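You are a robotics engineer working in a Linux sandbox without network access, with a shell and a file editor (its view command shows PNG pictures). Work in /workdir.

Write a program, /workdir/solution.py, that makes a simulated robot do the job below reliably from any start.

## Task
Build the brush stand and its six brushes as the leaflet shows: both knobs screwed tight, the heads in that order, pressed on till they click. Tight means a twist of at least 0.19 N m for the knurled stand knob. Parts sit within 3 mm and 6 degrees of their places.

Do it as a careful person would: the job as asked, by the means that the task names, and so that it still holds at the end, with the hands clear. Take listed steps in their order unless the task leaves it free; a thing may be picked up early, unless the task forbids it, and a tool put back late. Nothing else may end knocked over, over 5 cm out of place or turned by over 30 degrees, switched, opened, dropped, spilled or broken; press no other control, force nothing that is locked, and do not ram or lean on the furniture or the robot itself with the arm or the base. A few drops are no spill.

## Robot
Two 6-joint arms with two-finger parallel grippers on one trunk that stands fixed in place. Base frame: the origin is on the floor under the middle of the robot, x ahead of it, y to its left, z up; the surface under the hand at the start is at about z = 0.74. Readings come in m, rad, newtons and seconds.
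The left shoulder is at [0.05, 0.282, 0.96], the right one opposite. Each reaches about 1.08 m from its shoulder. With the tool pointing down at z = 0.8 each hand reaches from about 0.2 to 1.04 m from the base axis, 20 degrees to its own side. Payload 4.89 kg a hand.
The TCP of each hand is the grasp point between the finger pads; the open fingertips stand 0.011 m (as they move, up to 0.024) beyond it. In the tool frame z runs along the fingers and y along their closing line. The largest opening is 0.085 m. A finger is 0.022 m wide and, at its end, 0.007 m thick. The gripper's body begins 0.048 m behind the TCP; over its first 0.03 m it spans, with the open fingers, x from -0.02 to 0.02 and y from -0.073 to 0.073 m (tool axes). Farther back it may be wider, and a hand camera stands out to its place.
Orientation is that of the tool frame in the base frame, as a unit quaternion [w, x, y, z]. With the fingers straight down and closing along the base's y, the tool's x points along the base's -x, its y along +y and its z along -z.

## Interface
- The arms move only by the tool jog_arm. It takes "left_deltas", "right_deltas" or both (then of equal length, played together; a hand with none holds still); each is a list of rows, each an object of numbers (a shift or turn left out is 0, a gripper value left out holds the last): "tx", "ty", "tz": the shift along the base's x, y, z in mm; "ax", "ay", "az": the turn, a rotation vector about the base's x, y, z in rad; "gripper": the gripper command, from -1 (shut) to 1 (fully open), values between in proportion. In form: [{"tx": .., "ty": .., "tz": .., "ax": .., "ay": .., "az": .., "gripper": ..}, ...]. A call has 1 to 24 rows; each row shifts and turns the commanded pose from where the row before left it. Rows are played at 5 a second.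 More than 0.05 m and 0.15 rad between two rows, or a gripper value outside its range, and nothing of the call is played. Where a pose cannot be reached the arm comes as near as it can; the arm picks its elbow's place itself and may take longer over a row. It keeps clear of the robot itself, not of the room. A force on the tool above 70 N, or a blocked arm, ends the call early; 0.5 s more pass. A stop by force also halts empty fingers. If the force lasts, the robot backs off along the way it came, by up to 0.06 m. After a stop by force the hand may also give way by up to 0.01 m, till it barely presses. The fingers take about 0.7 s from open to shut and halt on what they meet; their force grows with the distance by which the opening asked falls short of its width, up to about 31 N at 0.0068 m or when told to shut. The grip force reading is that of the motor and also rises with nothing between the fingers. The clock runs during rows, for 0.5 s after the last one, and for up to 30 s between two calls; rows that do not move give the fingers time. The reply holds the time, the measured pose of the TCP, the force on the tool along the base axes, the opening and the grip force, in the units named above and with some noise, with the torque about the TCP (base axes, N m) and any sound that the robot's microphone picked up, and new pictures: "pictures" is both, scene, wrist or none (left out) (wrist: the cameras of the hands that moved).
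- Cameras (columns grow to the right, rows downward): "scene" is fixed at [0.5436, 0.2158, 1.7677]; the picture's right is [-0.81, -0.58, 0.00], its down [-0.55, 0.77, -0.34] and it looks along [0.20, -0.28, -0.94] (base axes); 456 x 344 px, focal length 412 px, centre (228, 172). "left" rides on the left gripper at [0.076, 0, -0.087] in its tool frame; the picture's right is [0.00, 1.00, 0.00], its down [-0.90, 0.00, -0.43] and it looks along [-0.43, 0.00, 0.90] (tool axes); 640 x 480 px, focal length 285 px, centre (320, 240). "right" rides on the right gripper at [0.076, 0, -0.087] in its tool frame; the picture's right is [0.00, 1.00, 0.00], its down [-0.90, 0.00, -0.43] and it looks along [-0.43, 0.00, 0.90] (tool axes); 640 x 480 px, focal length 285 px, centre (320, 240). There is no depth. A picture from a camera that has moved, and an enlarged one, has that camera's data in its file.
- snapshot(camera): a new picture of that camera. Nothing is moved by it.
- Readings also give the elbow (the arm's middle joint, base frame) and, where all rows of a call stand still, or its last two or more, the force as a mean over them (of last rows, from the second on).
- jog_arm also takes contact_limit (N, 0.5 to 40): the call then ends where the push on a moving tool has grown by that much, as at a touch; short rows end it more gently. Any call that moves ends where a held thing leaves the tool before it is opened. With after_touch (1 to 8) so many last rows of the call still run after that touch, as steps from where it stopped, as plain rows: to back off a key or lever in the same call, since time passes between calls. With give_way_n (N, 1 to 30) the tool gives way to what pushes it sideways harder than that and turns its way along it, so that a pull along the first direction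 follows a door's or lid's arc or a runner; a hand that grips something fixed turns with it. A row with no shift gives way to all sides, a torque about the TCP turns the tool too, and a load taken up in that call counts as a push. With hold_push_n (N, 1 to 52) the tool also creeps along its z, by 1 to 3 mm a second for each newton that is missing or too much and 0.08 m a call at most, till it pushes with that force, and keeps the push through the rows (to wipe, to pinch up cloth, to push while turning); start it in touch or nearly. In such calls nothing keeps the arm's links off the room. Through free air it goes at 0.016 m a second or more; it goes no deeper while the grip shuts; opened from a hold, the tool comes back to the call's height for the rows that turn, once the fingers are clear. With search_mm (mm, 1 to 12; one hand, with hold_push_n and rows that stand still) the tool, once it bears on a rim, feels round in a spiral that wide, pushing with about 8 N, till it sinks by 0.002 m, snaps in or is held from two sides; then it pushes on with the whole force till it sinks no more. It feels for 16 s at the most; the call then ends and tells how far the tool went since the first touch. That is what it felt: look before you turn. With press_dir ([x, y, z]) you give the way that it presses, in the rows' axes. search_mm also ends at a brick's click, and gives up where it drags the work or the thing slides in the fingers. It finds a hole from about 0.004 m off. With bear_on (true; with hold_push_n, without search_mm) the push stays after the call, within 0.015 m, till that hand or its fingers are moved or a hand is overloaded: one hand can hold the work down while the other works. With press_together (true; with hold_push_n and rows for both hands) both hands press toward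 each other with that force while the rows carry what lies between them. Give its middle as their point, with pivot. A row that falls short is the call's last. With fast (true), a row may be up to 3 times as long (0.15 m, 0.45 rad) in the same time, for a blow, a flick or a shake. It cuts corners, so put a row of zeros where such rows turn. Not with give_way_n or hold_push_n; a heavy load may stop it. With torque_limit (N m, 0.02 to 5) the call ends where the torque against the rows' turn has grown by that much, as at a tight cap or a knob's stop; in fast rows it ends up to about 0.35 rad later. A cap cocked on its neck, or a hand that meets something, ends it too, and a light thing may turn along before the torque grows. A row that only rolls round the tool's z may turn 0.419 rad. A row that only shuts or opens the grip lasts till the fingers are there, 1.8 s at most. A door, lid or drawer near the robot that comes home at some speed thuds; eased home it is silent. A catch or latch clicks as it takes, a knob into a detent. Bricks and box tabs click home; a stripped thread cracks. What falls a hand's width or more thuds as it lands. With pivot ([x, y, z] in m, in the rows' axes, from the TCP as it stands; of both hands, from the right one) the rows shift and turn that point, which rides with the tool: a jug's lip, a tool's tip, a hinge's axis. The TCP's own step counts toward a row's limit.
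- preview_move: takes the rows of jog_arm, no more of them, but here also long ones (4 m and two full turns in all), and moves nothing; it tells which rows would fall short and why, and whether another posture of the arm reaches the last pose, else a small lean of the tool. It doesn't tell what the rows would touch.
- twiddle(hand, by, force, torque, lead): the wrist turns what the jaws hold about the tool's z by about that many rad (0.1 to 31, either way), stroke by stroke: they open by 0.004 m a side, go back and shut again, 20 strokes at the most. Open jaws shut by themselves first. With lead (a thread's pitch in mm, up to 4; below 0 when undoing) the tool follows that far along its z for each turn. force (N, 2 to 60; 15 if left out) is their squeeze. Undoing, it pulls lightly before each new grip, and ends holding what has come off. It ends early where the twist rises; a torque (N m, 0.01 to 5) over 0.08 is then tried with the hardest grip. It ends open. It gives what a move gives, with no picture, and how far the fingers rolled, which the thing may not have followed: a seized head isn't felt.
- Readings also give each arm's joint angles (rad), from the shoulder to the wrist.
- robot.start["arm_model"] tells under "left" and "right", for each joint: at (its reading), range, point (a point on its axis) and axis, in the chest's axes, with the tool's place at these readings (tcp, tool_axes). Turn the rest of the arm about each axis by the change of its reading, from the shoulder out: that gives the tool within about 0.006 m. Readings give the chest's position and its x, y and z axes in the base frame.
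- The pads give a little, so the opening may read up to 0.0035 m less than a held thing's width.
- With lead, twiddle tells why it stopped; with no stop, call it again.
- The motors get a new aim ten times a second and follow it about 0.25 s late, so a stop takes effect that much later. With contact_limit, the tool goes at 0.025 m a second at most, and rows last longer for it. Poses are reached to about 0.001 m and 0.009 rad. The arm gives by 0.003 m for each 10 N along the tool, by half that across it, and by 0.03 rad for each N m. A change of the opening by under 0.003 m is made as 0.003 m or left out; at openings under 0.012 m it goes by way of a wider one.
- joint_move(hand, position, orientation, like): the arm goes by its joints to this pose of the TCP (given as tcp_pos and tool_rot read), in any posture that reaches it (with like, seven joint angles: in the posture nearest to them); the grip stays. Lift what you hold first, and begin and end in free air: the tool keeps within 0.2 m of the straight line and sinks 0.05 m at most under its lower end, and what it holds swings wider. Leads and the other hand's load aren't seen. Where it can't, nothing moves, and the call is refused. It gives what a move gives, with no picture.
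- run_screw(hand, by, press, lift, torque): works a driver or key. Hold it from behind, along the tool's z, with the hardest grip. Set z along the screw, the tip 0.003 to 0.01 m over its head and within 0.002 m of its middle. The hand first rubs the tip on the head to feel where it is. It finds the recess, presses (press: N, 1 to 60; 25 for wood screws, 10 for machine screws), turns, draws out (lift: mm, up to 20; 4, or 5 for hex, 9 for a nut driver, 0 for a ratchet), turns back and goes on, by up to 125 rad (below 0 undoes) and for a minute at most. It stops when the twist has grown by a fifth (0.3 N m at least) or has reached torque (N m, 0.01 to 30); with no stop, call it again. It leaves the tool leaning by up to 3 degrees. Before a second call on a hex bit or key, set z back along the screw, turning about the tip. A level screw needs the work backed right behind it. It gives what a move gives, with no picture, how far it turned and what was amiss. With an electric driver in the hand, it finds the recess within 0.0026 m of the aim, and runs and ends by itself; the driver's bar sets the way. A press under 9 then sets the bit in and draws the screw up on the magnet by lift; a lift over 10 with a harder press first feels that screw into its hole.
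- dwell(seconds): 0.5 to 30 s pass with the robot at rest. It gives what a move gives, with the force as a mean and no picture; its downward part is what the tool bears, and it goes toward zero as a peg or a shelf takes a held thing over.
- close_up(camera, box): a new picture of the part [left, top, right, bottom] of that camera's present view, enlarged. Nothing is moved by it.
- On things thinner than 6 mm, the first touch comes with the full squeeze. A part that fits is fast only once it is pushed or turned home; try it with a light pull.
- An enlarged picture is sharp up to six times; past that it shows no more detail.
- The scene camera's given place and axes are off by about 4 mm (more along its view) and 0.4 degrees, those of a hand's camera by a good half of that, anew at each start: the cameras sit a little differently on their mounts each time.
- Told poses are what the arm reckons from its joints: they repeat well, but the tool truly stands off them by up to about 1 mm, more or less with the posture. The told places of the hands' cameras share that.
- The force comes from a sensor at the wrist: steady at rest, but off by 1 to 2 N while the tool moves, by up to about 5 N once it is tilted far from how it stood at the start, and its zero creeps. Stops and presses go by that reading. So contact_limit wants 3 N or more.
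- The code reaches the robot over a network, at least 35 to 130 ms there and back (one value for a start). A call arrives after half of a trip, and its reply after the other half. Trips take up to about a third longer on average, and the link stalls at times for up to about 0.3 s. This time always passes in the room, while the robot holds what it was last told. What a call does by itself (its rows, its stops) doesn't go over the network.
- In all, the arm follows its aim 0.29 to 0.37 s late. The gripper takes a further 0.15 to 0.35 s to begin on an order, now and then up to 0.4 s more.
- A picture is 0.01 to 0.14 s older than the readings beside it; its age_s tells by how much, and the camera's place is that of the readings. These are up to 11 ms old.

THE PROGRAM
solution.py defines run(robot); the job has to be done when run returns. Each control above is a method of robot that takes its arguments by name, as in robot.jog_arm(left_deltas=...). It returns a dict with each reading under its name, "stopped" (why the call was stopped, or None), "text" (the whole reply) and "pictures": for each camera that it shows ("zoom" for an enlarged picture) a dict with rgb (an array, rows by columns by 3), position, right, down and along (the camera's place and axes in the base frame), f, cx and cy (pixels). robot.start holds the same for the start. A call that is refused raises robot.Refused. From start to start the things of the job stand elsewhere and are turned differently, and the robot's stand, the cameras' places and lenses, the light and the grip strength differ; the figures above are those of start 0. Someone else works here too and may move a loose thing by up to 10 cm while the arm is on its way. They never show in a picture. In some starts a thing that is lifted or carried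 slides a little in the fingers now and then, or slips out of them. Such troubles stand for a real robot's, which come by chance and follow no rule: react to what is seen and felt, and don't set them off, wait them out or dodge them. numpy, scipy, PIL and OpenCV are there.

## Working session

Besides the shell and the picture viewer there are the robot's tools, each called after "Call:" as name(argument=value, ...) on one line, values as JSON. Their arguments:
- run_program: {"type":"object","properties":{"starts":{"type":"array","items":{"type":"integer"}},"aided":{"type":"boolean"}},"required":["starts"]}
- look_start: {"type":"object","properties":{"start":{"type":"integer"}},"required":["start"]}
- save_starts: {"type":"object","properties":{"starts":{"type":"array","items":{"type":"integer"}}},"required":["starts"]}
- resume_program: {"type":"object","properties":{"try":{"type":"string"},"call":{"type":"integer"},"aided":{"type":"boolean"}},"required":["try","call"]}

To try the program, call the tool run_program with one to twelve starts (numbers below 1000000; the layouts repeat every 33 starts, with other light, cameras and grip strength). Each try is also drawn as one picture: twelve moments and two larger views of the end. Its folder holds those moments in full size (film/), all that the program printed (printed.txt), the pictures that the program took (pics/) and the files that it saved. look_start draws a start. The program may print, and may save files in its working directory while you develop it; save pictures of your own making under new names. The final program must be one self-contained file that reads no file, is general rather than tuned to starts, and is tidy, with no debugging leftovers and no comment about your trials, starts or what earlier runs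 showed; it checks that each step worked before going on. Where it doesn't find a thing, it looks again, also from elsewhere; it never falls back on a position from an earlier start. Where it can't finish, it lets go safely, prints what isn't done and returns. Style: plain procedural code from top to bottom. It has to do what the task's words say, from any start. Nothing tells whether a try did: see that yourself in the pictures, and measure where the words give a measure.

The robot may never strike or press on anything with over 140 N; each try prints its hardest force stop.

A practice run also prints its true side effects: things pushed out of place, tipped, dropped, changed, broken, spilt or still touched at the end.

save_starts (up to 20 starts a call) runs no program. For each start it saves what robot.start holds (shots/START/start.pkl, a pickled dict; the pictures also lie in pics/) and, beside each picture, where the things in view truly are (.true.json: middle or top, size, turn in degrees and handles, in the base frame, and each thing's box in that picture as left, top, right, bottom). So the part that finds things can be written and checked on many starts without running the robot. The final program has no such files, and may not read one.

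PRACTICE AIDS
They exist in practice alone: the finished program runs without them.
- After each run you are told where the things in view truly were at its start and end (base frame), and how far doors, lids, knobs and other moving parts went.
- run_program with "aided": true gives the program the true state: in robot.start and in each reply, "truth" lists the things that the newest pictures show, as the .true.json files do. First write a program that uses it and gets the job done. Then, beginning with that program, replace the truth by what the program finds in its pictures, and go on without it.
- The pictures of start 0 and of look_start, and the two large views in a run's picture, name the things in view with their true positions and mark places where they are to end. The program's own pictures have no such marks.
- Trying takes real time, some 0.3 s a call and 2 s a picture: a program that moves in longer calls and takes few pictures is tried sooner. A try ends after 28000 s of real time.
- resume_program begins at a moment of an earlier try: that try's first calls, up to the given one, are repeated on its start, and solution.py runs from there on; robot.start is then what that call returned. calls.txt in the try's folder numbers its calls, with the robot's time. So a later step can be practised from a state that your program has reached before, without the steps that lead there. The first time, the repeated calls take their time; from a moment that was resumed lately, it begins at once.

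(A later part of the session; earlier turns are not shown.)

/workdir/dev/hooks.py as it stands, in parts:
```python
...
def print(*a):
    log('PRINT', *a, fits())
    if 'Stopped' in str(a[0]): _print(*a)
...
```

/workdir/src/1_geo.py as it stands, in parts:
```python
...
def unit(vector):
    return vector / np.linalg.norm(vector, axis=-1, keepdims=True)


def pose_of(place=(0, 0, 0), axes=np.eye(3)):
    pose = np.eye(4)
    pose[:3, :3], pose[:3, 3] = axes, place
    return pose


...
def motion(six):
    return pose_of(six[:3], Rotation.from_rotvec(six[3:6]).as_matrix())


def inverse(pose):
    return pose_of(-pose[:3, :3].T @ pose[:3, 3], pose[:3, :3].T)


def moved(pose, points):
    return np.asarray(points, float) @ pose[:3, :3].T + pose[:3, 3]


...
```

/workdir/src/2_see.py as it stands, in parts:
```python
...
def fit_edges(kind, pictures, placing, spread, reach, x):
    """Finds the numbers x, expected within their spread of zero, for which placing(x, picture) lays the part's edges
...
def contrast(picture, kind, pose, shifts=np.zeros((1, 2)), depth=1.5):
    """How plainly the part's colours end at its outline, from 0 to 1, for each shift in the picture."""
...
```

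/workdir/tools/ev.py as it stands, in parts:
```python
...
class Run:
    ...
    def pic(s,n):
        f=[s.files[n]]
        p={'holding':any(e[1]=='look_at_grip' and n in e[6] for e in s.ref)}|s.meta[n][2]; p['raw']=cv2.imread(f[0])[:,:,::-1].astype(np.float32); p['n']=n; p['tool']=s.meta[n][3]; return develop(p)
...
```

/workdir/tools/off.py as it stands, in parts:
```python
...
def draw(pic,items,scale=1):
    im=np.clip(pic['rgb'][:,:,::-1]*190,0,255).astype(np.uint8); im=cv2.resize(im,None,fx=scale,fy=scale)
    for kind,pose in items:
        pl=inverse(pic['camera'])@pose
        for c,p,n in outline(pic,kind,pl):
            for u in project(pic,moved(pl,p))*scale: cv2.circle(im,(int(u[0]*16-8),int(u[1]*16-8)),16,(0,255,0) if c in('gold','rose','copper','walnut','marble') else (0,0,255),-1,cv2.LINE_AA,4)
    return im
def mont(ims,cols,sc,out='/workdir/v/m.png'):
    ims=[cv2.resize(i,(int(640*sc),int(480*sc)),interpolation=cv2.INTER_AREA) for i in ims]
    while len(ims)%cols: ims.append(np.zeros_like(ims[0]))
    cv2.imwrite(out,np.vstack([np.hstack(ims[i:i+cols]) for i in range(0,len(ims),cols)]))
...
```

Call:
run_program(starts=[1,46,65,59,53,33,35,36,37,39,41,43])

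```text
start 1: the program ran to its end; ended at 834 s after 346 calls; force stops 0; side effects: none; picture: runs/034_start1/film.png
truly, at the start (base frame, m): brush rail middle [0.921, 0.05, 0.772], turned -90.0 degrees; square stand post middle [0.886, -0.202, 0.794], turned -90.0 degrees; square stand post middle [0.886, -0.258, 0.794], turned -90.0 degrees; brush handle middle [0.766, 0.36, 0.81], turned -90.0 degrees; brush handle middle [0.766, 0.3, 0.81], turned -90.0 degrees; brush handle middle [0.826, 0.36, 0.81], turned -90.0 degrees; brush handle middle [0.826, 0.3, 0.81], turned -90.0 degrees; brush handle middle [0.886, 0.36, 0.81], turned -90.0 degrees; brush handle middle [0.886, 0.3, 0.81], turned -90.0 degrees; knurled stand knob middle [0.825, -0.293, 0.767], turned 134.0 degrees; knurled stand knob middle [0.605, -0.129, 0.753], turned -88.0 degrees; powder brush head middle [0.602, -0.016, 0.766], turned 153.0 degrees; blusher brush head middle [0.833, 0.437, 0.752], turned 109.0 degrees; buffing brush head middle [0.64, -0.196, 0.769], turned 64.0 degrees; highlighter brush head middle [0.688, 0.359, 0.769], turned 165.0 degrees; blending brush head middle [0.728, -0.264, 0.766], turned 37.0 degrees
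truly, at the end (base frame, m): brush rail middle [0.817, 0.05, 0.827], turned -90.0 degrees; square stand post middle [0.816, -0.105, 0.804], turned -93.0 degrees; brush handle middle [0.766, 0.36, 0.81], turned -90.0 degrees; brush handle middle [0.816, -0.06, 0.821], turned -107.0 degrees; brush handle middle [0.826, 0.36, 0.81], turned -90.0 degrees; brush handle middle [0.826, 0.3, 0.81], turned -90.0 degrees; brush handle middle [0.886, 0.36, 0.81], turned -90.0 degrees; brush handle middle [0.886, 0.3, 0.81], turned -90.0 degrees; knurled stand knob middle [0.816, 0.205, 0.84], turned 79.0 degrees; knurled stand knob middle [0.816, -0.105, 0.84], turned -30.0 degrees; powder brush head middle [0.601, -0.016, 0.766], turned 153.0 degrees; blusher brush head middle [0.833, 0.437, 0.752], turned 109.0 degrees; buffing brush head middle [0.64, -0.196, 0.769], turned 64.0 degrees; highlighter brush head middle [0.688, 0.359, 0.769], turned 165.0 degrees; blending brush head middle [0.728, -0.264, 0.766], turned 37.0 degrees; concealer brush head middle [0.741, 0.02, 0.765], turned 11.0 degrees
Stopped. Not done: handle, handle, handle, handle, handle, powder head, blusher head, buffing head, highlighter head, blending head, concealer head

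start 46: the program ran to its end; ended at 1700 s after 731 calls; force stops 0; side effects: none; picture: runs/034_start46/film.png
truly, at the start (base frame, m): brush rail middle [0.921, 0.0, 0.772], turned -90.0 degrees; square stand post middle [0.886, -0.252, 0.794], turned -90.0 degrees; square stand post middle [0.886, -0.308, 0.794], turned -90.0 degrees; brush handle middle [0.766, 0.31, 0.81], turned -90.0 degrees; brush handle middle [0.766, 0.25, 0.81], turned -90.0 degrees; brush handle middle [0.826, 0.31, 0.81], turned -90.0 degrees; brush handle middle [0.826, 0.25, 0.81], turned -90.0 degrees; brush handle middle [0.886, 0.31, 0.81], turned -90.0 degrees; brush handle middle [0.886, 0.25, 0.81], turned -90.0 degrees; knurled stand knob middle [0.828, -0.289, 0.767], turned 16.0 degrees; knurled stand knob middle [0.86, -0.384, 0.753], turned 179.0 degrees; powder brush head middle [0.732, -0.057, 0.772], turned 23.0 degrees; blusher brush head middle [0.745, 0.001, 0.77], turned -94.0 degrees; buffing brush head middle [0.683, -0.128, 0.769], turned 44.0 degrees; highlighter brush head middle [0.675, 0.299, 0.769], turned 163.0 degrees; blending brush head middle [0.604, 0.103, 0.748], turned -169.0 degrees
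truly, at the end (base frame, m): brush rail middle [0.815, 0.0, 0.827], turned -90.0 degrees; square stand post middle [0.816, 0.155, 0.804], turned -93.0 degrees; square stand post middle [0.816, -0.155, 0.804], turned -92.0 degrees; brush handle middle [0.816, -0.066, 0.82], turned -118.0 degrees; brush handle middle [0.816, -0.11, 0.82], turned -99.0 degrees; brush handle middle [0.816, 0.022, 0.82], turned -96.0 degrees; brush handle middle [0.816, -0.022, 0.82], turned -104.0 degrees; brush handle middle [0.816, 0.11, 0.82], turned -77.0 degrees; brush handle middle [0.816, 0.066, 0.82], turned -88.0 degrees; knurled stand knob middle [0.816, -0.155, 0.84], turned 1.0 degrees; knurled stand knob middle [0.816, 0.155, 0.84], turned 77.0 degrees; powder brush head middle [0.816, 0.11, 0.898], turned 176.0 degrees; blusher brush head middle [0.816, 0.066, 0.895], turned 177.0 degrees; buffing brush head middle [0.816, 0.022, 0.888], turned -177.0 degrees; highlighter brush head middle [0.816, -0.022, 0.896], turned -169.0 degrees; blending brush head middle [0.604, 0.103, 0.748], turned -169.0 degrees
Stopped. Not done: blending head, concealer head

start 65: the program ran to its end; ended at 1539 s after 737 calls; force stops 0; side effects: none; picture: runs/034_start65/film.png
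truly, at the start (base frame, m): brush rail middle [0.921, 0.0, 0.772], turned -90.0 degrees; square stand post middle [0.886, -0.252, 0.794], turned -90.0 degrees; square stand post middle [0.886, -0.308, 0.794], turned -90.0 degrees; brush handle middle [0.766, 0.31, 0.81], turned -90.0 degrees; brush handle middle [0.766, 0.25, 0.81], turned -90.0 degrees; brush handle middle [0.826, 0.31, 0.81], turned -90.0 degrees; brush handle middle [0.826, 0.25, 0.81], turned -90.0 degrees; brush handle middle [0.886, 0.31, 0.81], turned -90.0 degrees; brush handle middle [0.886, 0.25, 0.81], turned -90.0 degrees; knurled stand knob middle [0.868, -0.39, 0.753], turned -9.0 degrees; knurled stand knob middle [0.842, -0.28, 0.767], turned 167.0 degrees; powder brush head middle [0.623, 0.053, 0.771], turned 167.0 degrees; blusher brush head middle [0.849, 0.425, 0.752], turned -107.0 degrees; buffing brush head middle [0.763, -0.42, 0.751], turned 60.0 degrees; highlighter brush head middle [0.734, -0.051, 0.769], turned 100.0 degrees; blending brush head middle [0.712, 0.198, 0.766], turned 41.0 degrees
truly, at the end (base frame, m): brush rail middle [0.816, 0.0, 0.827], turned -90.0 degrees; square stand post middle [0.816, -0.155, 0.804], turned -92.0 degrees; brush handle middle [0.816, -0.066, 0.82], turned -110.0 degrees; brush handle middle [0.816, -0.11, 0.82], turned -88.0 degrees; brush handle middle [0.816, 0.022, 0.82], turned -96.0 degrees; brush handle middle [0.816, -0.022, 0.82], turned -91.0 degrees; brush handle middle [0.816, 0.11, 0.82], turned -93.0 degrees; brush handle middle [0.816, 0.066, 0.82], turned -89.0 degrees; knurled stand knob middle [0.816, 0.155, 0.84], turned -25.0 degrees; knurled stand knob middle [0.816, -0.155, 0.84], turned 157.0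 degrees; powder brush head middle [0.816, 0.11, 0.898], turned -178.0 degrees; blusher brush head middle [0.816, 0.066, 0.894], turned 142.0 degrees; buffing brush head middle [0.816, 0.022, 0.888], turned 125.0 degrees; highlighter brush head middle [0.816, -0.022, 0.896], turned -167.0 degrees; blending brush head middle [0.816, -0.066, 0.889], turned 179.0 degrees; concealer brush head middle [0.816, -0.11, 0.885], turned 176.0 degrees

start 59: the program ran to its end; ended at 1693 s after 880 calls; force stops 0; side effects: none; picture: runs/034_start59/film.png
truly, at the start (base frame, m): brush rail middle [0.921, 0.0, 0.772], turned -90.0 degrees; square stand post middle [0.886, -0.252, 0.794], turned -90.0 degrees; square stand post middle [0.886, -0.308, 0.794], turned -90.0 degrees; brush handle middle [0.766, 0.31, 0.81], turned -90.0 degrees; brush handle middle [0.766, 0.25, 0.81], turned -90.0 degrees; brush handle middle [0.826, 0.31, 0.81], turned -90.0 degrees; brush handle middle [0.826, 0.25, 0.81], turned -90.0 degrees; brush handle middle [0.886, 0.31, 0.81], turned -90.0 degrees; brush handle middle [0.886, 0.25, 0.81], turned -90.0 degrees; knurled stand knob middle [0.69, -0.27, 0.767], turned 119.0 degrees; knurled stand knob middle [0.936, -0.244, 0.767], turned 119.0 degrees; powder brush head middle [0.672, 0.282, 0.773], turned 114.0 degrees; blusher brush head middle [1.011, 0.391, 0.752], turned -154.0 degrees; buffing brush head middle [0.933, -0.359, 0.768], turned -35.0 degrees; highlighter brush head middle [0.822, -0.217, 0.769], turned -104.0 degrees; blending brush head middle [0.651, -0.021, 0.766], turned 48.0 degrees
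truly, at the end (base frame, m): brush rail middle [0.816, 0.0, 0.827], turned -90.0 degrees; square stand post middle [0.816, 0.155, 0.804], turned -93.0 degrees; square stand post middle [0.816, -0.155, 0.804], turned -92.0 degrees; brush handle middle [0.816, -0.065, 0.82], turned -123.0 degrees; brush handle middle [0.816, -0.11, 0.82], turned -102.0 degrees; brush handle middle [0.816, 0.022, 0.82], turned -92.0 degrees; brush handle middle [0.816, -0.022, 0.82], turned -94.0 degrees; brush handle middle [0.816, 0.11, 0.82], turned -89.0 degrees; brush handle middle [0.816, 0.066, 0.82], turned -90.0 degrees; knurled stand knob middle [0.816, -0.155, 0.84], turned 99.0 degrees; knurled stand knob middle [0.816, 0.155, 0.84], turned 61.0 degrees; powder brush head middle [0.817, 0.11, 0.898], turned 176.0 degrees; blusher brush head middle [0.816, 0.066, 0.894], turned -148.0 degrees; buffing brush head middle [0.816, 0.022, 0.889], turned -177.0 degrees; highlighter brush head middle [0.816, -0.022, 0.896], turned -170.0 degrees; blending brush head middle [0.816, -0.066, 0.889], turned 153.0 degrees

start 53: the program ran to its end; ended at 806 s after 701 calls; force stops 0; side effects: none; picture: runs/034_start53/film.png
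truly, at the start (base frame, m): brush rail middle [0.921, 0.1, 0.772], turned -90.0 degrees; square stand post middle [0.886, -0.152, 0.794], turned -90.0 degrees; square stand post middle [0.886, -0.208, 0.794], turned -90.0 degrees; brush handle middle [0.766, 0.41, 0.81], turned -90.0 degrees; brush handle middle [0.766, 0.35, 0.81], turned -90.0 degrees; brush handle middle [0.826, 0.41, 0.81], turned -90.0 degrees; brush handle middle [0.826, 0.35, 0.81], turned -90.0 degrees; brush handle middle [0.886, 0.41, 0.81], turned -90.0 degrees; brush handle middle [0.886, 0.35, 0.81], turned -90.0 degrees; knurled stand knob middle [0.833, -0.168, 0.767], turned -151.0 degrees; knurled stand knob middle [0.716, -0.237, 0.767], turned -159.0 degrees; powder brush head middle [0.641, 0.339, 0.773], turned -110.0 degrees; blusher brush head middle [0.912, 0.313, 0.77], turned 41.0 degrees; buffing brush head middle [0.798, -0.388, 0.752], turned 115.0 degrees; highlighter brush head middle [0.643, 0.399, 0.769], turned -26.0 degrees; blending brush head middle [0.771, -0.216, 0.766], turned 17.0 degrees
truly, at the end (base frame, m): brush rail middle [0.921, 0.1, 0.772], turned -90.0 degrees; square stand post middle [0.645, -0.141, 0.766], turned -121.0 degrees; square stand post middle [0.886, -0.208, 0.794], turned -90.0 degrees; brush handle middle [0.766, 0.41, 0.81], turned -90.0 degrees; brush handle middle [0.766, 0.35, 0.81], turned -90.0 degrees; brush handle middle [0.826, 0.41, 0.81], turned -90.0 degrees; brush handle middle [0.826, 0.35, 0.81], turned -90.0 degrees; brush handle middle [0.886, 0.41, 0.81], turned -90.0 degrees; brush handle middle [0.886, 0.35, 0.81], turned -90.0 degrees; knurled stand knob middle [0.833, -0.168, 0.767], turned -151.0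 degrees; knurled stand knob middle [0.716, -0.237, 0.767], turned -159.0 degrees; powder brush head middle [0.637, 0.339, 0.772], turned -150.0 degrees; blusher brush head middle [0.913, 0.313, 0.77], turned 41.0 degrees; buffing brush head middle [0.798, -0.388, 0.752], turned 115.0 degrees; highlighter brush head middle [0.643, 0.399, 0.769], turned -26.0 degrees; blending brush head middle [0.772, -0.216, 0.766], turned 17.0 degrees
Stopped. Not done: post, post, rail, knob, knob, handle, handle, handle, handle, handle, handle, powder head, blusher head, buffing head, highlighter head, blending head, concealer head

start 33: the program ran to its end; ended at 579 s after 331 calls; force stops 0; side effects: none; picture: runs/034_start33/film.png
truly, at the start (base frame, m): brush rail middle [0.921, 0.0, 0.772], turned -90.0 degrees; square stand post middle [0.886, -0.252, 0.794], turned -90.0 degrees; square stand post middle [0.886, -0.308, 0.794], turned -90.0 degrees; brush handle middle [0.766, 0.31, 0.81], turned -90.0 degrees; brush handle middle [0.766, 0.25, 0.81], turned -90.0 degrees; brush handle middle [0.826, 0.31, 0.81], turned -90.0 degrees; brush handle middle [0.826, 0.25, 0.81], turned -90.0 degrees; brush handle middle [0.886, 0.31, 0.81], turned -90.0 degrees; brush handle middle [0.886, 0.25, 0.81], turned -90.0 degrees; knurled stand knob middle [0.749, -0.308, 0.767], turned 102.0 degrees; knurled stand knob middle [0.97, -0.335, 0.749], turned 121.0 degrees; powder brush head middle [0.713, 0.287, 0.773], turned -80.0 degrees; blusher brush head middle [0.734, 0.145, 0.77], turned 151.0 degrees; buffing brush head middle [0.642, -0.073, 0.77], turned 103.0 degrees; highlighter brush head middle [0.635, 0.06, 0.769], turned 14.0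 degrees; blending brush head middle [0.639, -0.184, 0.766], turned 72.0 degrees
truly, at the end (base frame, m): brush rail middle [0.816, -0.001, 0.827], turned -90.0 degrees; square stand post middle [0.816, -0.155, 0.804], turned -92.0 degrees; brush handle middle [0.766, 0.31, 0.81], turned -90.0 degrees; brush handle middle [0.766, 0.25, 0.81], turned -90.0 degrees; brush handle middle [0.826, 0.31, 0.81], turned -90.0 degrees; brush handle middle [0.826, 0.25, 0.81], turned -90.0 degrees; brush handle middle [0.886, 0.31, 0.81], turned -90.0 degrees; brush handle middle [0.886, 0.25, 0.81], turned -90.0 degrees; knurled stand knob middle [0.816, -0.155, 0.84], turned 85.0 degrees; knurled stand knob middle [0.97, -0.335, 0.749], turned 121.0 degrees; powder brush head middle [0.709, 0.286, 0.772], turned -135.0 degrees; blusher brush head middle [0.736, 0.149, 0.77], turned 88.0 degrees; buffing brush head middle [0.646, -0.072, 0.769], turned 40.0 degrees; highlighter brush head middle [0.636, 0.057, 0.769], turned -57.0 degrees; blending brush head middle [0.639, -0.182, 0.766], turned 74.0 degrees; concealer brush head middle [0.654, 0.226, 0.765], turned -10.0 degrees
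Stopped. Not done: knob, handle, handle, handle, handle, handle, handle, powder head, blusher head, buffing head, highlighter head, blending head, concealer head

start 35: the program ran to its end; ended at 1482 s after 657 calls; force stops 0; side effects: none; picture: runs/034_start35/film.png
truly, at the start (base frame, m): brush rail middle [0.921, 0.1, 0.772], turned -90.0 degrees; square stand post middle [0.886, -0.152, 0.794], turned -90.0 degrees; square stand post middle [0.886, -0.208, 0.794], turned -90.0 degrees; brush handle middle [0.766, 0.41, 0.81], turned -90.0 degrees; brush handle middle [0.766, 0.35, 0.81], turned -90.0 degrees; brush handle middle [0.826, 0.41, 0.81], turned -90.0 degrees; brush handle middle [0.826, 0.35, 0.81], turned -90.0 degrees; brush handle middle [0.886, 0.41, 0.81], turned -90.0 degrees; brush handle middle [0.886, 0.35, 0.81], turned -90.0 degrees; knurled stand knob middle [0.764, -0.166, 0.767], turned -46.0 degrees; knurled stand knob middle [0.738, 0.057, 0.767], turned 150.0 degrees; powder brush head middle [0.688, -0.227, 0.773], turned -99.0 degrees; blusher brush head middle [0.983, 0.442, 0.752], turned -1.0 degrees; buffing brush head middle [0.788, -0.314, 0.752], turned 146.0 degrees; highlighter brush head middle [0.752, 0.124, 0.769], turned -35.0 degrees; blending brush head middle [0.689, -0.112, 0.766], turned 35.0 degrees
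truly, at the end (base frame, m): brush rail middle [0.816, 0.099, 0.827], turned -90.0 degrees; square stand post middle [0.816, -0.055, 0.804], turned -92.0 degrees; brush handle middle [0.816, 0.034, 0.82], turned -129.0 degrees; brush handle middle [0.816, -0.01, 0.82], turned -116.0 degrees; brush handle middle [0.816, 0.122, 0.82], turned -95.0 degrees; brush handle middle [0.816, 0.078, 0.82], turned -89.0 degrees; brush handle middle [0.816, 0.21, 0.82], turned -88.0 degrees; brush handle middle [0.816, 0.166, 0.82], turned -89.0 degrees; knurled stand knob middle [0.816, -0.055, 0.84], turned -62.0 degrees; knurled stand knob middle [0.816, 0.255, 0.84], turned 128.0 degrees; powder brush head middle [0.816, 0.21, 0.898], turned -155.0 degrees; blusher brush head middle [0.816, 0.166, 0.894], turned 143.0 degrees; buffing brush head middle [0.816, 0.122, 0.889], turned -144.0 degrees; highlighter brush head middle [0.816, 0.078, 0.896], turned -165.0 degrees; blending brush head middle [0.816, 0.034, 0.889], turned -148.0 degrees; concealer brush head middle [0.816, -0.01, 0.885], turned 176.0 degrees

start 36: the program ran to its end; ended at 572 s after 461 calls; force stops 0; side effects: none; picture: runs/034_start36/film.png
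truly, at the start (base frame, m): brush rail middle [0.921, 0.0, 0.772], turned -90.0 degrees; square stand post middle [0.886, -0.252, 0.794], turned -90.0 degrees; square stand post middle [0.886, -0.308, 0.794], turned -90.0 degrees; brush handle middle [0.766, 0.31, 0.81], turned -90.0 degrees; brush handle middle [0.766, 0.25, 0.81], turned -90.0 degrees; brush handle middle [0.826, 0.31, 0.81], turned -90.0 degrees; brush handle middle [0.826, 0.25, 0.81], turned -90.0 degrees; brush handle middle [0.886, 0.31, 0.81], turned -90.0 degrees; brush handle middle [0.886, 0.25, 0.81], turned -90.0 degrees; knurled stand knob middle [0.706, -0.327, 0.767], turned -176.0 degrees; knurled stand knob middle [0.868, -0.205, 0.767], turned 21.0 degrees; powder brush head middle [0.692, -0.002, 0.772], turned -109.0 degrees; blusher brush head middle [0.726, 0.189, 0.77], turned 155.0 degrees; buffing brush head middle [0.775, -0.223, 0.769], turned -25.0 degrees; highlighter brush head middle [0.663, 0.283, 0.769], turned -9.0 degrees; blending brush head middle [0.93, -0.342, 0.766], turned -30.0 degrees
truly, at the end (base frame, m): brush rail middle [0.921, 0.0, 0.772], turned -90.0 degrees; square stand post middle [0.85, -0.253, 0.773], turned -89.0 degrees; square stand post middle [0.886, -0.308, 0.794], turned -90.0 degrees; brush handle middle [0.766, 0.31, 0.81], turned -90.0 degrees; brush handle middle [0.766, 0.25, 0.81], turned -90.0 degrees; brush handle middle [0.826, 0.31, 0.81], turned -90.0 degrees; brush handle middle [0.826, 0.25, 0.81], turned -90.0 degrees; brush handle middle [0.886, 0.31, 0.81], turned -90.0 degrees; brush handle middle [0.886, 0.25, 0.81], turned -90.0 degrees; knurled stand knob middle [0.706, -0.327, 0.767], turned -176.0 degrees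; knurled stand knob middle [0.651, -0.211, 0.767], turned -15.0 degrees; powder brush head middle [0.692, -0.002, 0.772], turned -109.0 degrees; blusher brush head middle [0.726, 0.189, 0.77], turned 155.0 degrees; buffing brush head middle [0.775, -0.223, 0.769], turned -25.0 degrees; highlighter brush head middle [0.663, 0.283, 0.769], turned -9.0 degrees; blending brush head middle [0.93, -0.342, 0.766], turned -30.0 degrees
Stopped. Not done: post, post, rail, knob, knob, handle, handle, handle, handle, handle, handle, powder head, blusher head, buffing head, highlighter head, blending head, concealer head

start 37: the program ran to its end; ended at 1433 s after 690 calls; force stops 0; side effects: bs base tipped; picture: runs/034_start37/film.png
truly, at the start (base frame, m): brush rail middle [0.921, -0.05, 0.772], turned -90.0 degrees; square stand post middle [0.886, -0.302, 0.794], turned -90.0 degrees; square stand post middle [0.886, -0.358, 0.794], turned -90.0 degrees; brush handle middle [0.766, 0.26, 0.81], turned -90.0 degrees; brush handle middle [0.766, 0.2, 0.81], turned -90.0 degrees; brush handle middle [0.826, 0.26, 0.81], turned -90.0 degrees; brush handle middle [0.826, 0.2, 0.81], turned -90.0 degrees; brush handle middle [0.886, 0.26, 0.81], turned -90.0 degrees; brush handle middle [0.886, 0.2, 0.81], turned -90.0 degrees; knurled stand knob middle [0.743, -0.199, 0.767], turned 119.0 degrees; knurled stand knob middle [0.825, -0.383, 0.767], turned 45.0 degrees; powder brush head middle [0.667, -0.306, 0.773], turned 128.0 degrees; blusher brush head middle [0.599, -0.078, 0.763], turned -155.0 degrees; buffing brush head middle [0.857, -0.486, 0.751], turned -158.0 degrees; highlighter brush head middle [0.632, 0.157, 0.769],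 turned 172.0 degrees; blending brush head middle [0.767, -0.385, 0.766], turned -177.0 degrees
truly, at the end (base frame, m): brush rail middle [0.72, -0.033, 0.776], turned -97.0 degrees; square stand post middle [0.763, 0.118, 0.774], turned -98.0 degrees; square stand post middle [0.722, -0.19, 0.774], turned -98.0 degrees; brush handle middle [0.724, -0.1, 0.773], turned -100.0 degrees; brush handle middle [0.716, -0.144, 0.774], turned -101.0 degrees; brush handle middle [0.698, -0.006, 0.773], turned -97.0 degrees; brush handle middle [0.706, -0.055, 0.776], turned -88.0 degrees; brush handle middle [0.743, 0.073, 0.776], turned -104.0 degrees; brush handle middle [0.735, 0.03, 0.777], turned -104.0 degrees; knurled stand knob middle [0.688, -0.185, 0.778], turned 84.0 degrees; knurled stand knob middle [0.728, 0.122, 0.778], turned -89.0 degrees; powder brush head middle [0.668, 0.094, 0.776], turned -106.0 degrees; blusher brush head middle [0.662, 0.053, 0.773], turned 65.0 degrees; buffing brush head middle [0.84, -0.035, 0.769], turned -125.0 degrees; highlighter brush head middle [0.632, 0.157, 0.769], turned 172.0 degrees; blending brush head middle [0.767, -0.385, 0.766], turned -177.0 degrees
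Stopped. Not done: buffing head, highlighter head, blending head, concealer head

start 39: the program ran to its end; ended at 1401 s after 643 calls; force stops 0; side effects: none; picture: runs/034_start39/film.png
truly, at the start (base frame, m): brush rail middle [0.921, -0.1, 0.772], turned -90.0 degrees; square stand post middle [0.886, -0.352, 0.794], turned -90.0 degrees; square stand post middle [0.886, -0.408, 0.794], turned -90.0 degrees; brush handle middle [0.766, 0.21, 0.81], turned -90.0 degrees; brush handle middle [0.766, 0.15, 0.81], turned -90.0 degrees; brush handle middle [0.826, 0.21, 0.81], turned -90.0 degrees; brush handle middle [0.826, 0.15, 0.81], turned -90.0 degrees; brush handle middle [0.886, 0.21, 0.81], turned -90.0 degrees; brush handle middle [0.886, 0.15, 0.81], turned -90.0 degrees; knurled stand knob middle [0.643, -0.195, 0.767], turned 103.0 degrees; knurled stand knob middle [0.737, -0.26, 0.767], turned 62.0 degrees; powder brush head middle [0.719, 0.071, 0.772], turned 89.0 degrees; blusher brush head middle [0.707, 0.196, 0.77], turned 11.0 degrees; buffing brush head middle [0.602, -0.125, 0.761], turned 144.0 degrees; highlighter brush head middle [0.65, 0.069, 0.769], turned -108.0 degrees; blending brush head middle [0.749, -0.114, 0.766], turned -35.0 degrees
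truly, at the end (base frame, m): brush rail middle [0.816, -0.1, 0.827], turned -90.0 degrees; square stand post middle [0.816, -0.255, 0.804], turned -92.0 degrees; brush handle middle [0.816, -0.166, 0.82], turned -87.0 degrees; brush handle middle [0.816, -0.21, 0.82], turned -92.0 degrees; brush handle middle [0.816, -0.078, 0.82], turned -94.0 degrees; brush handle middle [0.816, -0.122, 0.82], turned -87.0 degrees; brush handle middle [0.816, 0.01, 0.82], turned -93.0 degrees; brush handle middle [0.816, -0.034, 0.82], turned -92.0 degrees; knurled stand knob middle [0.816, 0.055, 0.84], turned 50.0 degrees; knurled stand knob middle [0.816, -0.255, 0.84], turned 43.0 degrees; powder brush head middle [0.816, 0.01, 0.898], turned -166.0 degrees; blusher brush head middle [0.816, -0.034, 0.894], turned -165.0 degrees; buffing brush head middle [0.816, -0.078, 0.888], turned -145.0 degrees; highlighter brush head middle [0.816, -0.122, 0.896], turned -163.0 degrees; blending brush head middle [0.816, -0.166, 0.889], turned 178.0 degrees; concealer brush head middle [0.816, -0.21, 0.886], turned 172.0 degrees

start 41: the program ran to its end; ended at 1479 s after 729 calls; force stops 0; side effects: none; picture: runs/034_start41/film.png
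truly, at the start (base frame, m): brush rail middle [0.921, 0.0, 0.772], turned -90.0 degrees; square stand post middle [0.886, -0.252, 0.794], turned -90.0 degrees; square stand post middle [0.886, -0.308, 0.794], turned -90.0 degrees; brush handle middle [0.766, 0.31, 0.81], turned -90.0 degrees; brush handle middle [0.766, 0.25, 0.81], turned -90.0 degrees; brush handle middle [0.826, 0.31, 0.81], turned -90.0 degrees; brush handle middle [0.826, 0.25, 0.81], turned -90.0 degrees; brush handle middle [0.886, 0.31, 0.81], turned -90.0 degrees; brush handle middle [0.886, 0.25, 0.81], turned -90.0 degrees; knurled stand knob middle [0.621, -0.061, 0.767], turned -23.0 degrees; knurled stand knob middle [0.901, -0.379, 0.749], turned -164.0 degrees; powder brush head middle [0.715, -0.151, 0.772], turned -42.0 degrees; blusher brush head middle [0.629, 0.24, 0.77], turned -115.0 degrees; buffing brush head middle [0.674, -0.218, 0.769], turned 78.0 degrees; highlighter brush head middle [0.74, -0.275, 0.769], turned -29.0 degrees; blending brush head middle [0.626, 0.099, 0.766], turned 128.0 degrees
truly, at the end (base frame, m): brush rail middle [0.816, 0.0, 0.827], turned -90.0 degrees; square stand post middle [0.816, 0.155, 0.804], turned -93.0 degrees; square stand post middle [0.816, -0.155, 0.804], turned -92.0 degrees; brush handle middle [0.816, -0.066, 0.82], turned -112.0 degrees; brush handle middle [0.816, -0.11, 0.821], turned -93.0 degrees; brush handle middle [0.816, -0.022, 0.82], turned -91.0 degrees; brush handle middle [0.816, 0.11, 0.82], turned -84.0 degrees; brush handle middle [0.816, 0.066, 0.82], turned -87.0 degrees; knurled stand knob middle [0.816, -0.155, 0.84], turned -43.0 degrees; knurled stand knob middle [0.816, 0.155, 0.84], turned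 -25.0 degrees; powder brush head middle [0.816, 0.11, 0.898], turned 176.0 degrees; blusher brush head middle [0.816, 0.066, 0.894], turned -172.0 degrees; buffing brush head middle [0.816, 0.022, 0.889], turned 94.0 degrees; highlighter brush head middle [0.816, -0.022, 0.896], turned -170.0 degrees; blending brush head middle [0.816, -0.066, 0.889], turned 159.0 degrees; concealer brush head middle [0.816, -0.109, 0.885], turned 171.0 degrees

start 43: the program ran to its end; ended at 1015 s after 793 calls; force stops 0; side effects: none; picture: runs/034_start43/film.png
truly, at the start (base frame, m): brush rail middle [0.921, 0.05, 0.772], turned -90.0 degrees; square stand post middle [0.886, -0.202, 0.794], turned -90.0 degrees; square stand post middle [0.886, -0.258, 0.794], turned -90.0 degrees; brush handle middle [0.766, 0.36, 0.81], turned -90.0 degrees; brush handle middle [0.766, 0.3, 0.81], turned -90.0 degrees; brush handle middle [0.826, 0.36, 0.81], turned -90.0 degrees; brush handle middle [0.826, 0.3, 0.81], turned -90.0 degrees; brush handle middle [0.886, 0.36, 0.81], turned -90.0 degrees; brush handle middle [0.886, 0.3, 0.81], turned -90.0 degrees; knurled stand knob middle [0.75, 0.062, 0.767], turned -1.0 degrees; knurled stand knob middle [0.734, -0.158, 0.767], turned -13.0 degrees; powder brush head middle [0.637, 0.295, 0.773], turned -82.0 degrees; blusher brush head middle [0.669, 0.081, 0.77], turned 159.0 degrees; buffing brush head middle [0.641, 0.175, 0.769], turned -18.0 degrees; highlighter brush head middle [0.733, 0.153, 0.769], turned 147.0 degrees; blending brush head middle [0.927, -0.149, 0.766], turned -88.0 degrees
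truly, at the end (base frame, m): brush rail middle [0.921, 0.05, 0.772], turned -90.0 degrees; square stand post middle [0.648, -0.212, 0.766], turned -46.0 degrees; square stand post middle [0.886, -0.258, 0.794], turned -90.0 degrees; brush handle middle [0.766, 0.36, 0.81], turned -90.0 degrees; brush handle middle [0.766, 0.3, 0.81], turned -90.0 degrees; brush handle middle [0.826, 0.36, 0.81], turned -90.0 degrees; brush handle middle [0.826, 0.3, 0.81], turned -90.0 degrees; brush handle middle [0.886, 0.36, 0.81], turned -90.0 degrees; brush handle middle [0.886, 0.3, 0.81], turned -90.0 degrees; knurled stand knob middle [0.75, 0.062, 0.767], turned -1.0 degrees; knurled stand knob middle [0.734, -0.158, 0.767], turned -13.0 degrees; powder brush head middle [0.641, 0.295, 0.772], turned -39.0 degrees; blusher brush head middle [0.669, 0.081, 0.77], turned 160.0 degrees; buffing brush head middle [0.641, 0.175, 0.769], turned -18.0 degrees; highlighter brush head middle [0.733, 0.153, 0.769], turned 147.0 degrees; blending brush head middle [0.927, -0.149, 0.766], turned -88.0 degrees
Stopped. Not done: post, post, rail, knob, knob, handle, handle, handle, handle, handle, handle, powder head, blusher head, buffing head, highlighter head, blending head, concealer head
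```

```bash
cd /workdir; python3 tools/sum.py 034
```

```text
034_start1 found8  p155@91. p-155@114. rail0@138. knob-155@169[down knob]/189{slid-2.1}. knob155@236{slid-2.}[down knob]/251. h-110@296. h-66@321<short@325>
   #325 right h did not get where it was sent (it fell short) /325<short@327>/327<short@329>/329<short@331>/331<short@333>/333<short@335>/335<short@337>/337<short@339>/339<short@341>/341<short@343><short@345>
   #346 Stopped. Not done: hle, hle, hle, hle, hle, powder head END 834s
034_start33 found8  p155@111. p-155@135. rail0@159. knob-155@192. knob155@238[push knob@242]/247
   #256 knob was not where it had been /256/266/276[push knob@280]/285/294/303/312/321
   #331 Stopped. Not done: knob, hle, hle, hle, hle, hle, hl END 579s
034_start35 found8  p155@96. p-155@121. rail0@145. knob-155@179[down knob]/195. knob155@241. h-110@288. h-66@313. h-22@338. h22@362. h66@386. h110@411. powd110@436. blus66@466[down blus]/483. buff22@514. high-22@545
   #555 left h does not hold highlighter head 0.85[ 0.3 -0.  -0. ]0.0/557[push high@561]/566. blen-66@594. conc-110@625. END 1482s
034_start36 found8  p155@79{slid-8.5}.................
   #191 p did not go in ................................../391
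   #404 p was not where it had been /404
   #410 p seems to have moved 0.06[ 0.1  0.1 -0. ]0.0/412
   #418 p seems to have moved 0.01[ 1.   0.2 -0. ]0.3/420
   #431 p does not seem to sit well in fingers [down p]/436[down knob]/455
   #455 p cannot be got at /457
   #461 Stopped. Not done: p, p, rail, knob, knob, hle, hle, hl END 572s
034_start37 found8  p155@151. p-155@175. rail0@198. knob-155@230. knob155@275[down knob]/290. h-110@337. h-66@362. h-22@387. h22@414. h66@438. h110@462. powd110@486. blus66@515... buff22@555..
   #591 buffing head does not sit as it should /591
   #603 right h does not hold buffing head <pop@604>[down buff]/608.<notfast@642>
   #644 buffing head does not sit as it should /646
   #681 buffing head was not where it had been /681
   #687 buffing head cannot be got at /689/689/689/689/689
   #690 Stopped. Not done: buffing head, highlighter head, blending head, conc END 1433s
034_start39 found8  p155@93. p-155@117. rail0@140. knob-155@172{slid-2.1}. knob155@218. h-110@266. h-66@292. h-22@317. h22@342. h66@367. h110@391. powd110@415. blus66@445.... buff22@492. high-22@527. blen-66@557[push blen@562]/568[down blen]/584. conc-110@613. END 1401s
034_start41 found8  p155@88. p-155@111. rail0@134
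   #152 right h did not get where it was sent (stopped in row 3 (right h/153
   #188 rail was not where it had been /188{slid-1.}. knob-155@220. knob155@266[down knob]/282. h-110@328. h-66@353. h-22@380. h22@404. h66@429. h110@454. powd110@478. blus66@508. buff22@539
   #553 right h did not get where it was sent (stopped in row 3 (right h/553
   #562 buffing head was not where it had been /562.... high-22@607. blen-66@636. conc-110@666[down conc]/681.... END 1479s
034_start43 found8  p155@95{slid-6.9}...............{slid-1.8}..
   #204 p did not go in ................................../402
   #415 p was not where it had been /415[down p]/430{slid-2.2}<short@445>.................
   #540 p did not go in [down p]/545
   #551 p seems to have moved 0.40[ 0.1 -0.3 -0. ]0.0/553{slid-2.}<short@568>.................
   #660 p did not go in [down p]/665.{slid-2.8}................[down p]/778
   #789 p seems to have moved 0.01[-0.5 -0.4 -0. ]0.1
   #793 Stopped. Not done: p, p, rail, knob, knob, hle, hle, hl END 1015s
034_start46 found8 [push conc@113] p155@118. p-155@141. rail0@165. knob-155@200{slid-1.8}. knob155@247<short@259>
   #259 right h did not get where it was sent (stopped in row 8 (right h/259
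   #266 knob was not where it had been /266[down knob]/281. h-110@329. h-66@354. h-22@380. h22@405. h66@430. h110@454. powd110@478[down powd]/495<short@511>
   #511 right h did not get where it was sent (stopped in row 6 (right h/511
   #522 powder head was not where it had been /522.<short@548><short@553><notfast@558>
   #560 powder head does not sit as it should /562<short@574>
   #574 left h did not get where it was sent (stopped in row 12 (left h)/574
   #587 powder head was not where it had been /587. blus66@617[down blus]/637. buff22@668. high-22@698. blen-66@730
   #730 blending head cannot be got at /730/730/730/730/730/730/730/730/730
   #731 Stopped. Not done: blending head, concealer head  END 1700s
034_start53 found8  p155@103{slid-6.8}.................
   #210 p did not go in ................................../409
   #428 p was not where it had been /428...............{slid-2.9}..
   #537 p did not go in [down p]/542.................[down p]/658
   #668 right h did not get where it was sent (stopped in row 3 (right h/668[down p]/683
   #690 p seems to have moved 0.07[0.4 0.1 0. ]0.0/692
   #698 p seems to have moved 0.04[ 0.  -0.3 -0. ]0.0
   #701 Stopped. Not done: p, p, rail, knob, knob, hle, hle, hl END 806s
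034_start59 found8  p155@115. p-155@138. rail0@161. knob-155@193. knob155@240[down knob]/256
   #275 knob does not seem to sit well in fingers [down knob]/280<short@296>
   #296 left h did not get where it was sent (stopped in row 7 (left h):/296
   #321 knob was not where it had been /321. h-110@367. h-66@391. h-22@418. h22@443. h66@468. h110@491. powd110@515. blus66@544[down blus]/559. buff22@589............ high-22@680[down high]/695..... blen-66@747[down blen]/767. conc-110@796
   #805 concealer head was not where it had been /805
   #819 right h did not get where it was sent (stopped in row 3 (right h/819
   #828 concealer head was not where it had been /828..... END 1693s
034_start65 found8  p155@146. p-155@171. rail0@195.{slid0.6}.{slid0.3}. knob-155@243. knob155@288[down knob]/303.. h-110@362. h-66@387. h-22@413. h22@437. h66@462. h110@486. powd110@511. blus66@541. buff22@572. high-22@601[down high]/616. blen-66@646[down blen]/662. conc-110@692[down conc]/707. END 1539s
```

```bash
cd /workdir; L(){ echo "-- $1"; awk -v a=$2 -v b=$3 '$1>=a && $1<=b' runs/034_start$1/log.txt | cut -c1-150 | grep -v plan_; }; L 36 80 125; L 43 96 120; L 53 104 125
```

```text
-- 36
  83    102  inspect -> right post True 0.94 [  69.9 -251.6  -19.4] h-41 l0.4 
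  88    112  grasp -> 0.96[ 0.5 -0.  -0. ]0.1 open16.0 tool[  61.9 -251.9   31. ] z[ 70.1   1.5 -71.3] y[ -1.3 100.    0.8] 
  90    113  grip CHANGED 0.81[ 0.  -0.5 -8.5]0.0 [  69.6 -251.9   16.8] h-56 l0.5
  92    117  grip  0.75[ 0.  -0.4  0.1]0.0 
  96    122  press -> [ -1.3 154.9   5.7] h180 l0.2 F[-2.4 -2.9 10.9] open16.0 
  98    123  grip  0.77[ 0.  -0.1 -0.1]0.0 
 102    129  press -> [  1.  154.8   6.8] h178 l0.6 F[-3.  -2.4 10.3] open16.0 
 104    130  grip  0.77[ 0.  -0.1 -0.2]0.0 
 108    136  press -> [  0.1 155.4   6.4] h-178 l0.5 F[-1.5 -3.5 10. ] open16.0 
 110    137  grip  0.76[ 0.  -0.4 -0.2]0.0 
 114    143  press -> [ -0.9 155.7   5.9] h158 l0.8 F[-2.5 -4.4  9.7] open16.0 
 116    144  grip  0.77[ 0.  -0.3 -0.2]0.0 
 120    149  press -> [ -2.5 155.7   5.1] h-124 l0.4 F[-2.8 -2.5 10.6] open16.0 
 122    150  grip  0.78[ 0.  -0.2 -0.1]0.0 
 125    155  press -> [ -0.9 153.3   7.4] h135 l0.3 F[-0.3 -1.9  9.6] open16.0 
-- 43
  99    116  inspect -> right post True 0.93 [  69.8 -251.6  -19.6] h-43 l0.4 
 104    125  grasp -> 0.95[-0.5  0.  -0. ]0.1 open15.8 tool[  61.2 -251.8   30.7] z[ 70.3   1.4 -71.1] y[ -1.6 100.    0.5] 
 106    126  grip CHANGED 0.82[ 0.   0.3 -6.9]0.0 [  69.3 -251.6   18.1] h-30 l0.4
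 108    130  grip  0.79[ 0.  -0.4  0. ]0.0 
 112    136  press -> [ -0.5 155.    1. ] h167 l0.6 F[-1.8 -1.9 10.3] open15.8 
 114    137  grip  0.82[ 0.   0.3 -0.3]0.0 
 118    143  press -> [  0.8 154.9   1.5] h-157 l0.3 F[-1.9 -1.2 10.1] open15.8 
 120    144  grip  0.82[0.  0.1 0. ]0.0 
-- 53
 108    115  inspect -> left post True 0.95 [  70.7 -251.8  -19.7] h-57 l0.4 
 113    123  grasp -> 0.97[-0.4  0.1 -0. ]0.1 open16.1 tool[  62.3 -251.7   31.5] z[ 70.3   0.8 -71.1] y[ -0.7 100.    0.5] 
 115    124  grip  0.97[ 0.   0.2 -0.1]0.1 
 117    127  grip CHANGED 0.80[-0.  -0.  -6.8]0.1 [  0.8 156.   13.6] h-157 l0.2
 121    132  press -> [  0.7 154.7   4. ] h155 l0.6 F[-0.5 -0.3  9.2] open16.1 
 123    133  grip  0.81[ 0.  -0.  -0.3]0.0 
```

```bash
cd /workdir; python3 tools/ev.py 034_start36 4 0.55 90:b 90 92 98 && cp v/m.png v/a.png; python3 tools/ev.py 034_start53 4 0.55 115 117:b 117 123; python3 -c "
import cv2,numpy as np
cv2.imwrite('v/m.png',np.vstack([cv2.imread('v/a.png'),cv2.imread('v/m.png')]))"
```

```text
(no output)
```

View /workdir/v/m.png

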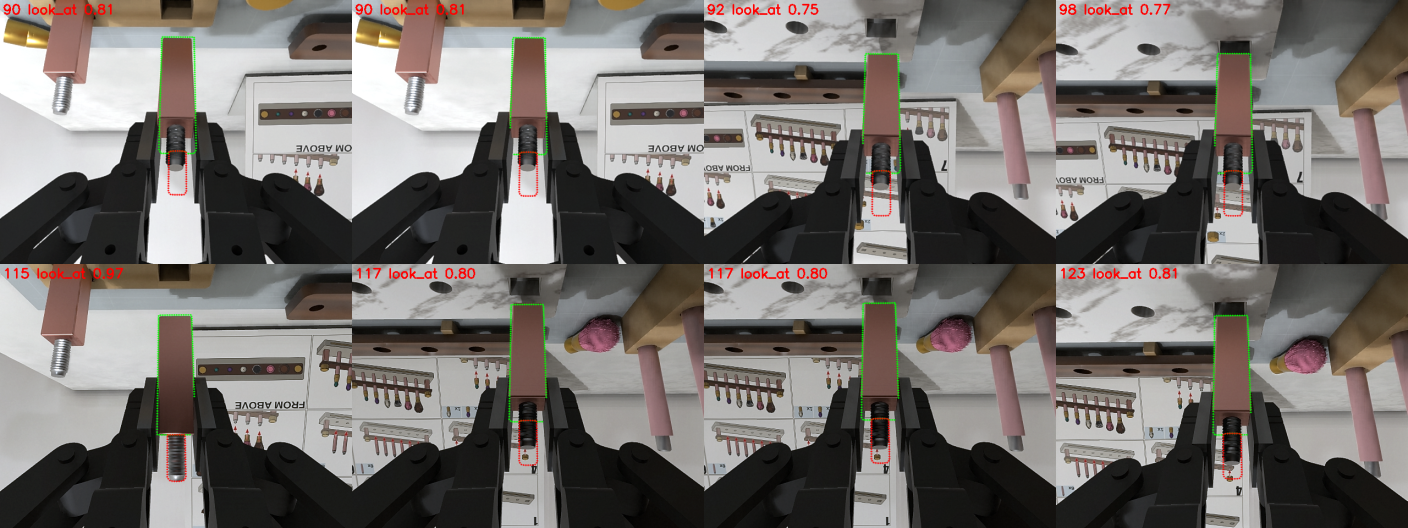

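```bash
cd /workdir; cat > /tmp/t.py <<'P'
exec(open('/workdir/tools/ev.py').read().split("if __name__")[0])
ims=[]
for run,ns in (('034_start36',(90,92)),('034_start43',(106,108)),('034_start53',(115,117))):
    r=Run(run)
    for n in ns:
        p=r.pic(n); e=[e for e in r.ref if n in e[6]][0]; T=p['tool']
        g=[x for x in r.ref if x[1] in('last_look','grasp') and x[6][0]<n][-1]
        before=pose_of(T[:3,3]+(8,0,-50.5),e[3][:3,:3])
        closing=T[:3,1]; ahead=unit(np.cross(closing,Z)); pivot=pose_of(moved(before,42*Z),np.column_stack([ahead,closing,np.cross(ahead,closing)]))
        res=[]
        for a in np.radians(np.arange(-40,41,8)):
            for dz in (0,-6,-12,-18):
                st=pivot@motion([0,0,dz,0,a,0])@inverse(pivot)@before
                x=fit_edges('post',[p],lambda x,pic:inverse(pic['camera'])@pivot@motion(x)@inverse(pivot)@st,[5,.5,5,.002,.15,.002],4,np.zeros(6))
                q=pivot@motion(x)@inverse(pivot)@st; res.append((contrast(p,'post',q,depth=0.5)[0],q))
        res.sort(key=lambda t:-t[0])
        for s,q in res[:2]: print(run,n,round(s,3),moved(q,42*Z)-moved(before,42*Z),q[:3,2])
        ims.append(draw(p,[('post',res[0][1])]))
mont(ims,3,0.6)
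P
python3 /tmp/t.py
```

```text
034_start36 90 0.909 [ -1.47  -0.06 -17.04] [-0.37 -0.02  0.93]
034_start36 90 0.907 [ -1.65  -0.07 -16.95] [-0.37 -0.02  0.93]
034_start36 92 0.827 [ -1.35  -1.18 -16.72] [-0.38 -0.    0.92]
034_start36 92 0.826 [ -1.46  -1.18 -16.7 ] [-0.38 -0.    0.92]
034_start43 106 0.798 [  1.47   0.57 -10.08] [-0.15 -0.01  0.99]
034_start43 106 0.795 [  1.33   0.57 -10.05] [-0.15 -0.01  0.99]
034_start43 108 0.82 [ 1.25  0.18 -9.93] [-0.17 -0.01  0.99]
034_start43 108 0.816 [  1.6    0.18 -10.01] [-0.16 -0.01  0.99]
034_start53 115 0.863 [ 2.09  0.59 -1.37] [-0.02 -0.    1.  ]
034_start53 115 0.86 [ 1.61  0.58 -1.33] [-0.04 -0.    1.  ]
034_start53 117 0.849 [ -0.49   0.17 -12.69] [-0.27 -0.01  0.96]
034_start53 117 0.846 [ -0.57   0.17 -12.68] [-0.27 -0.01  0.96]
```

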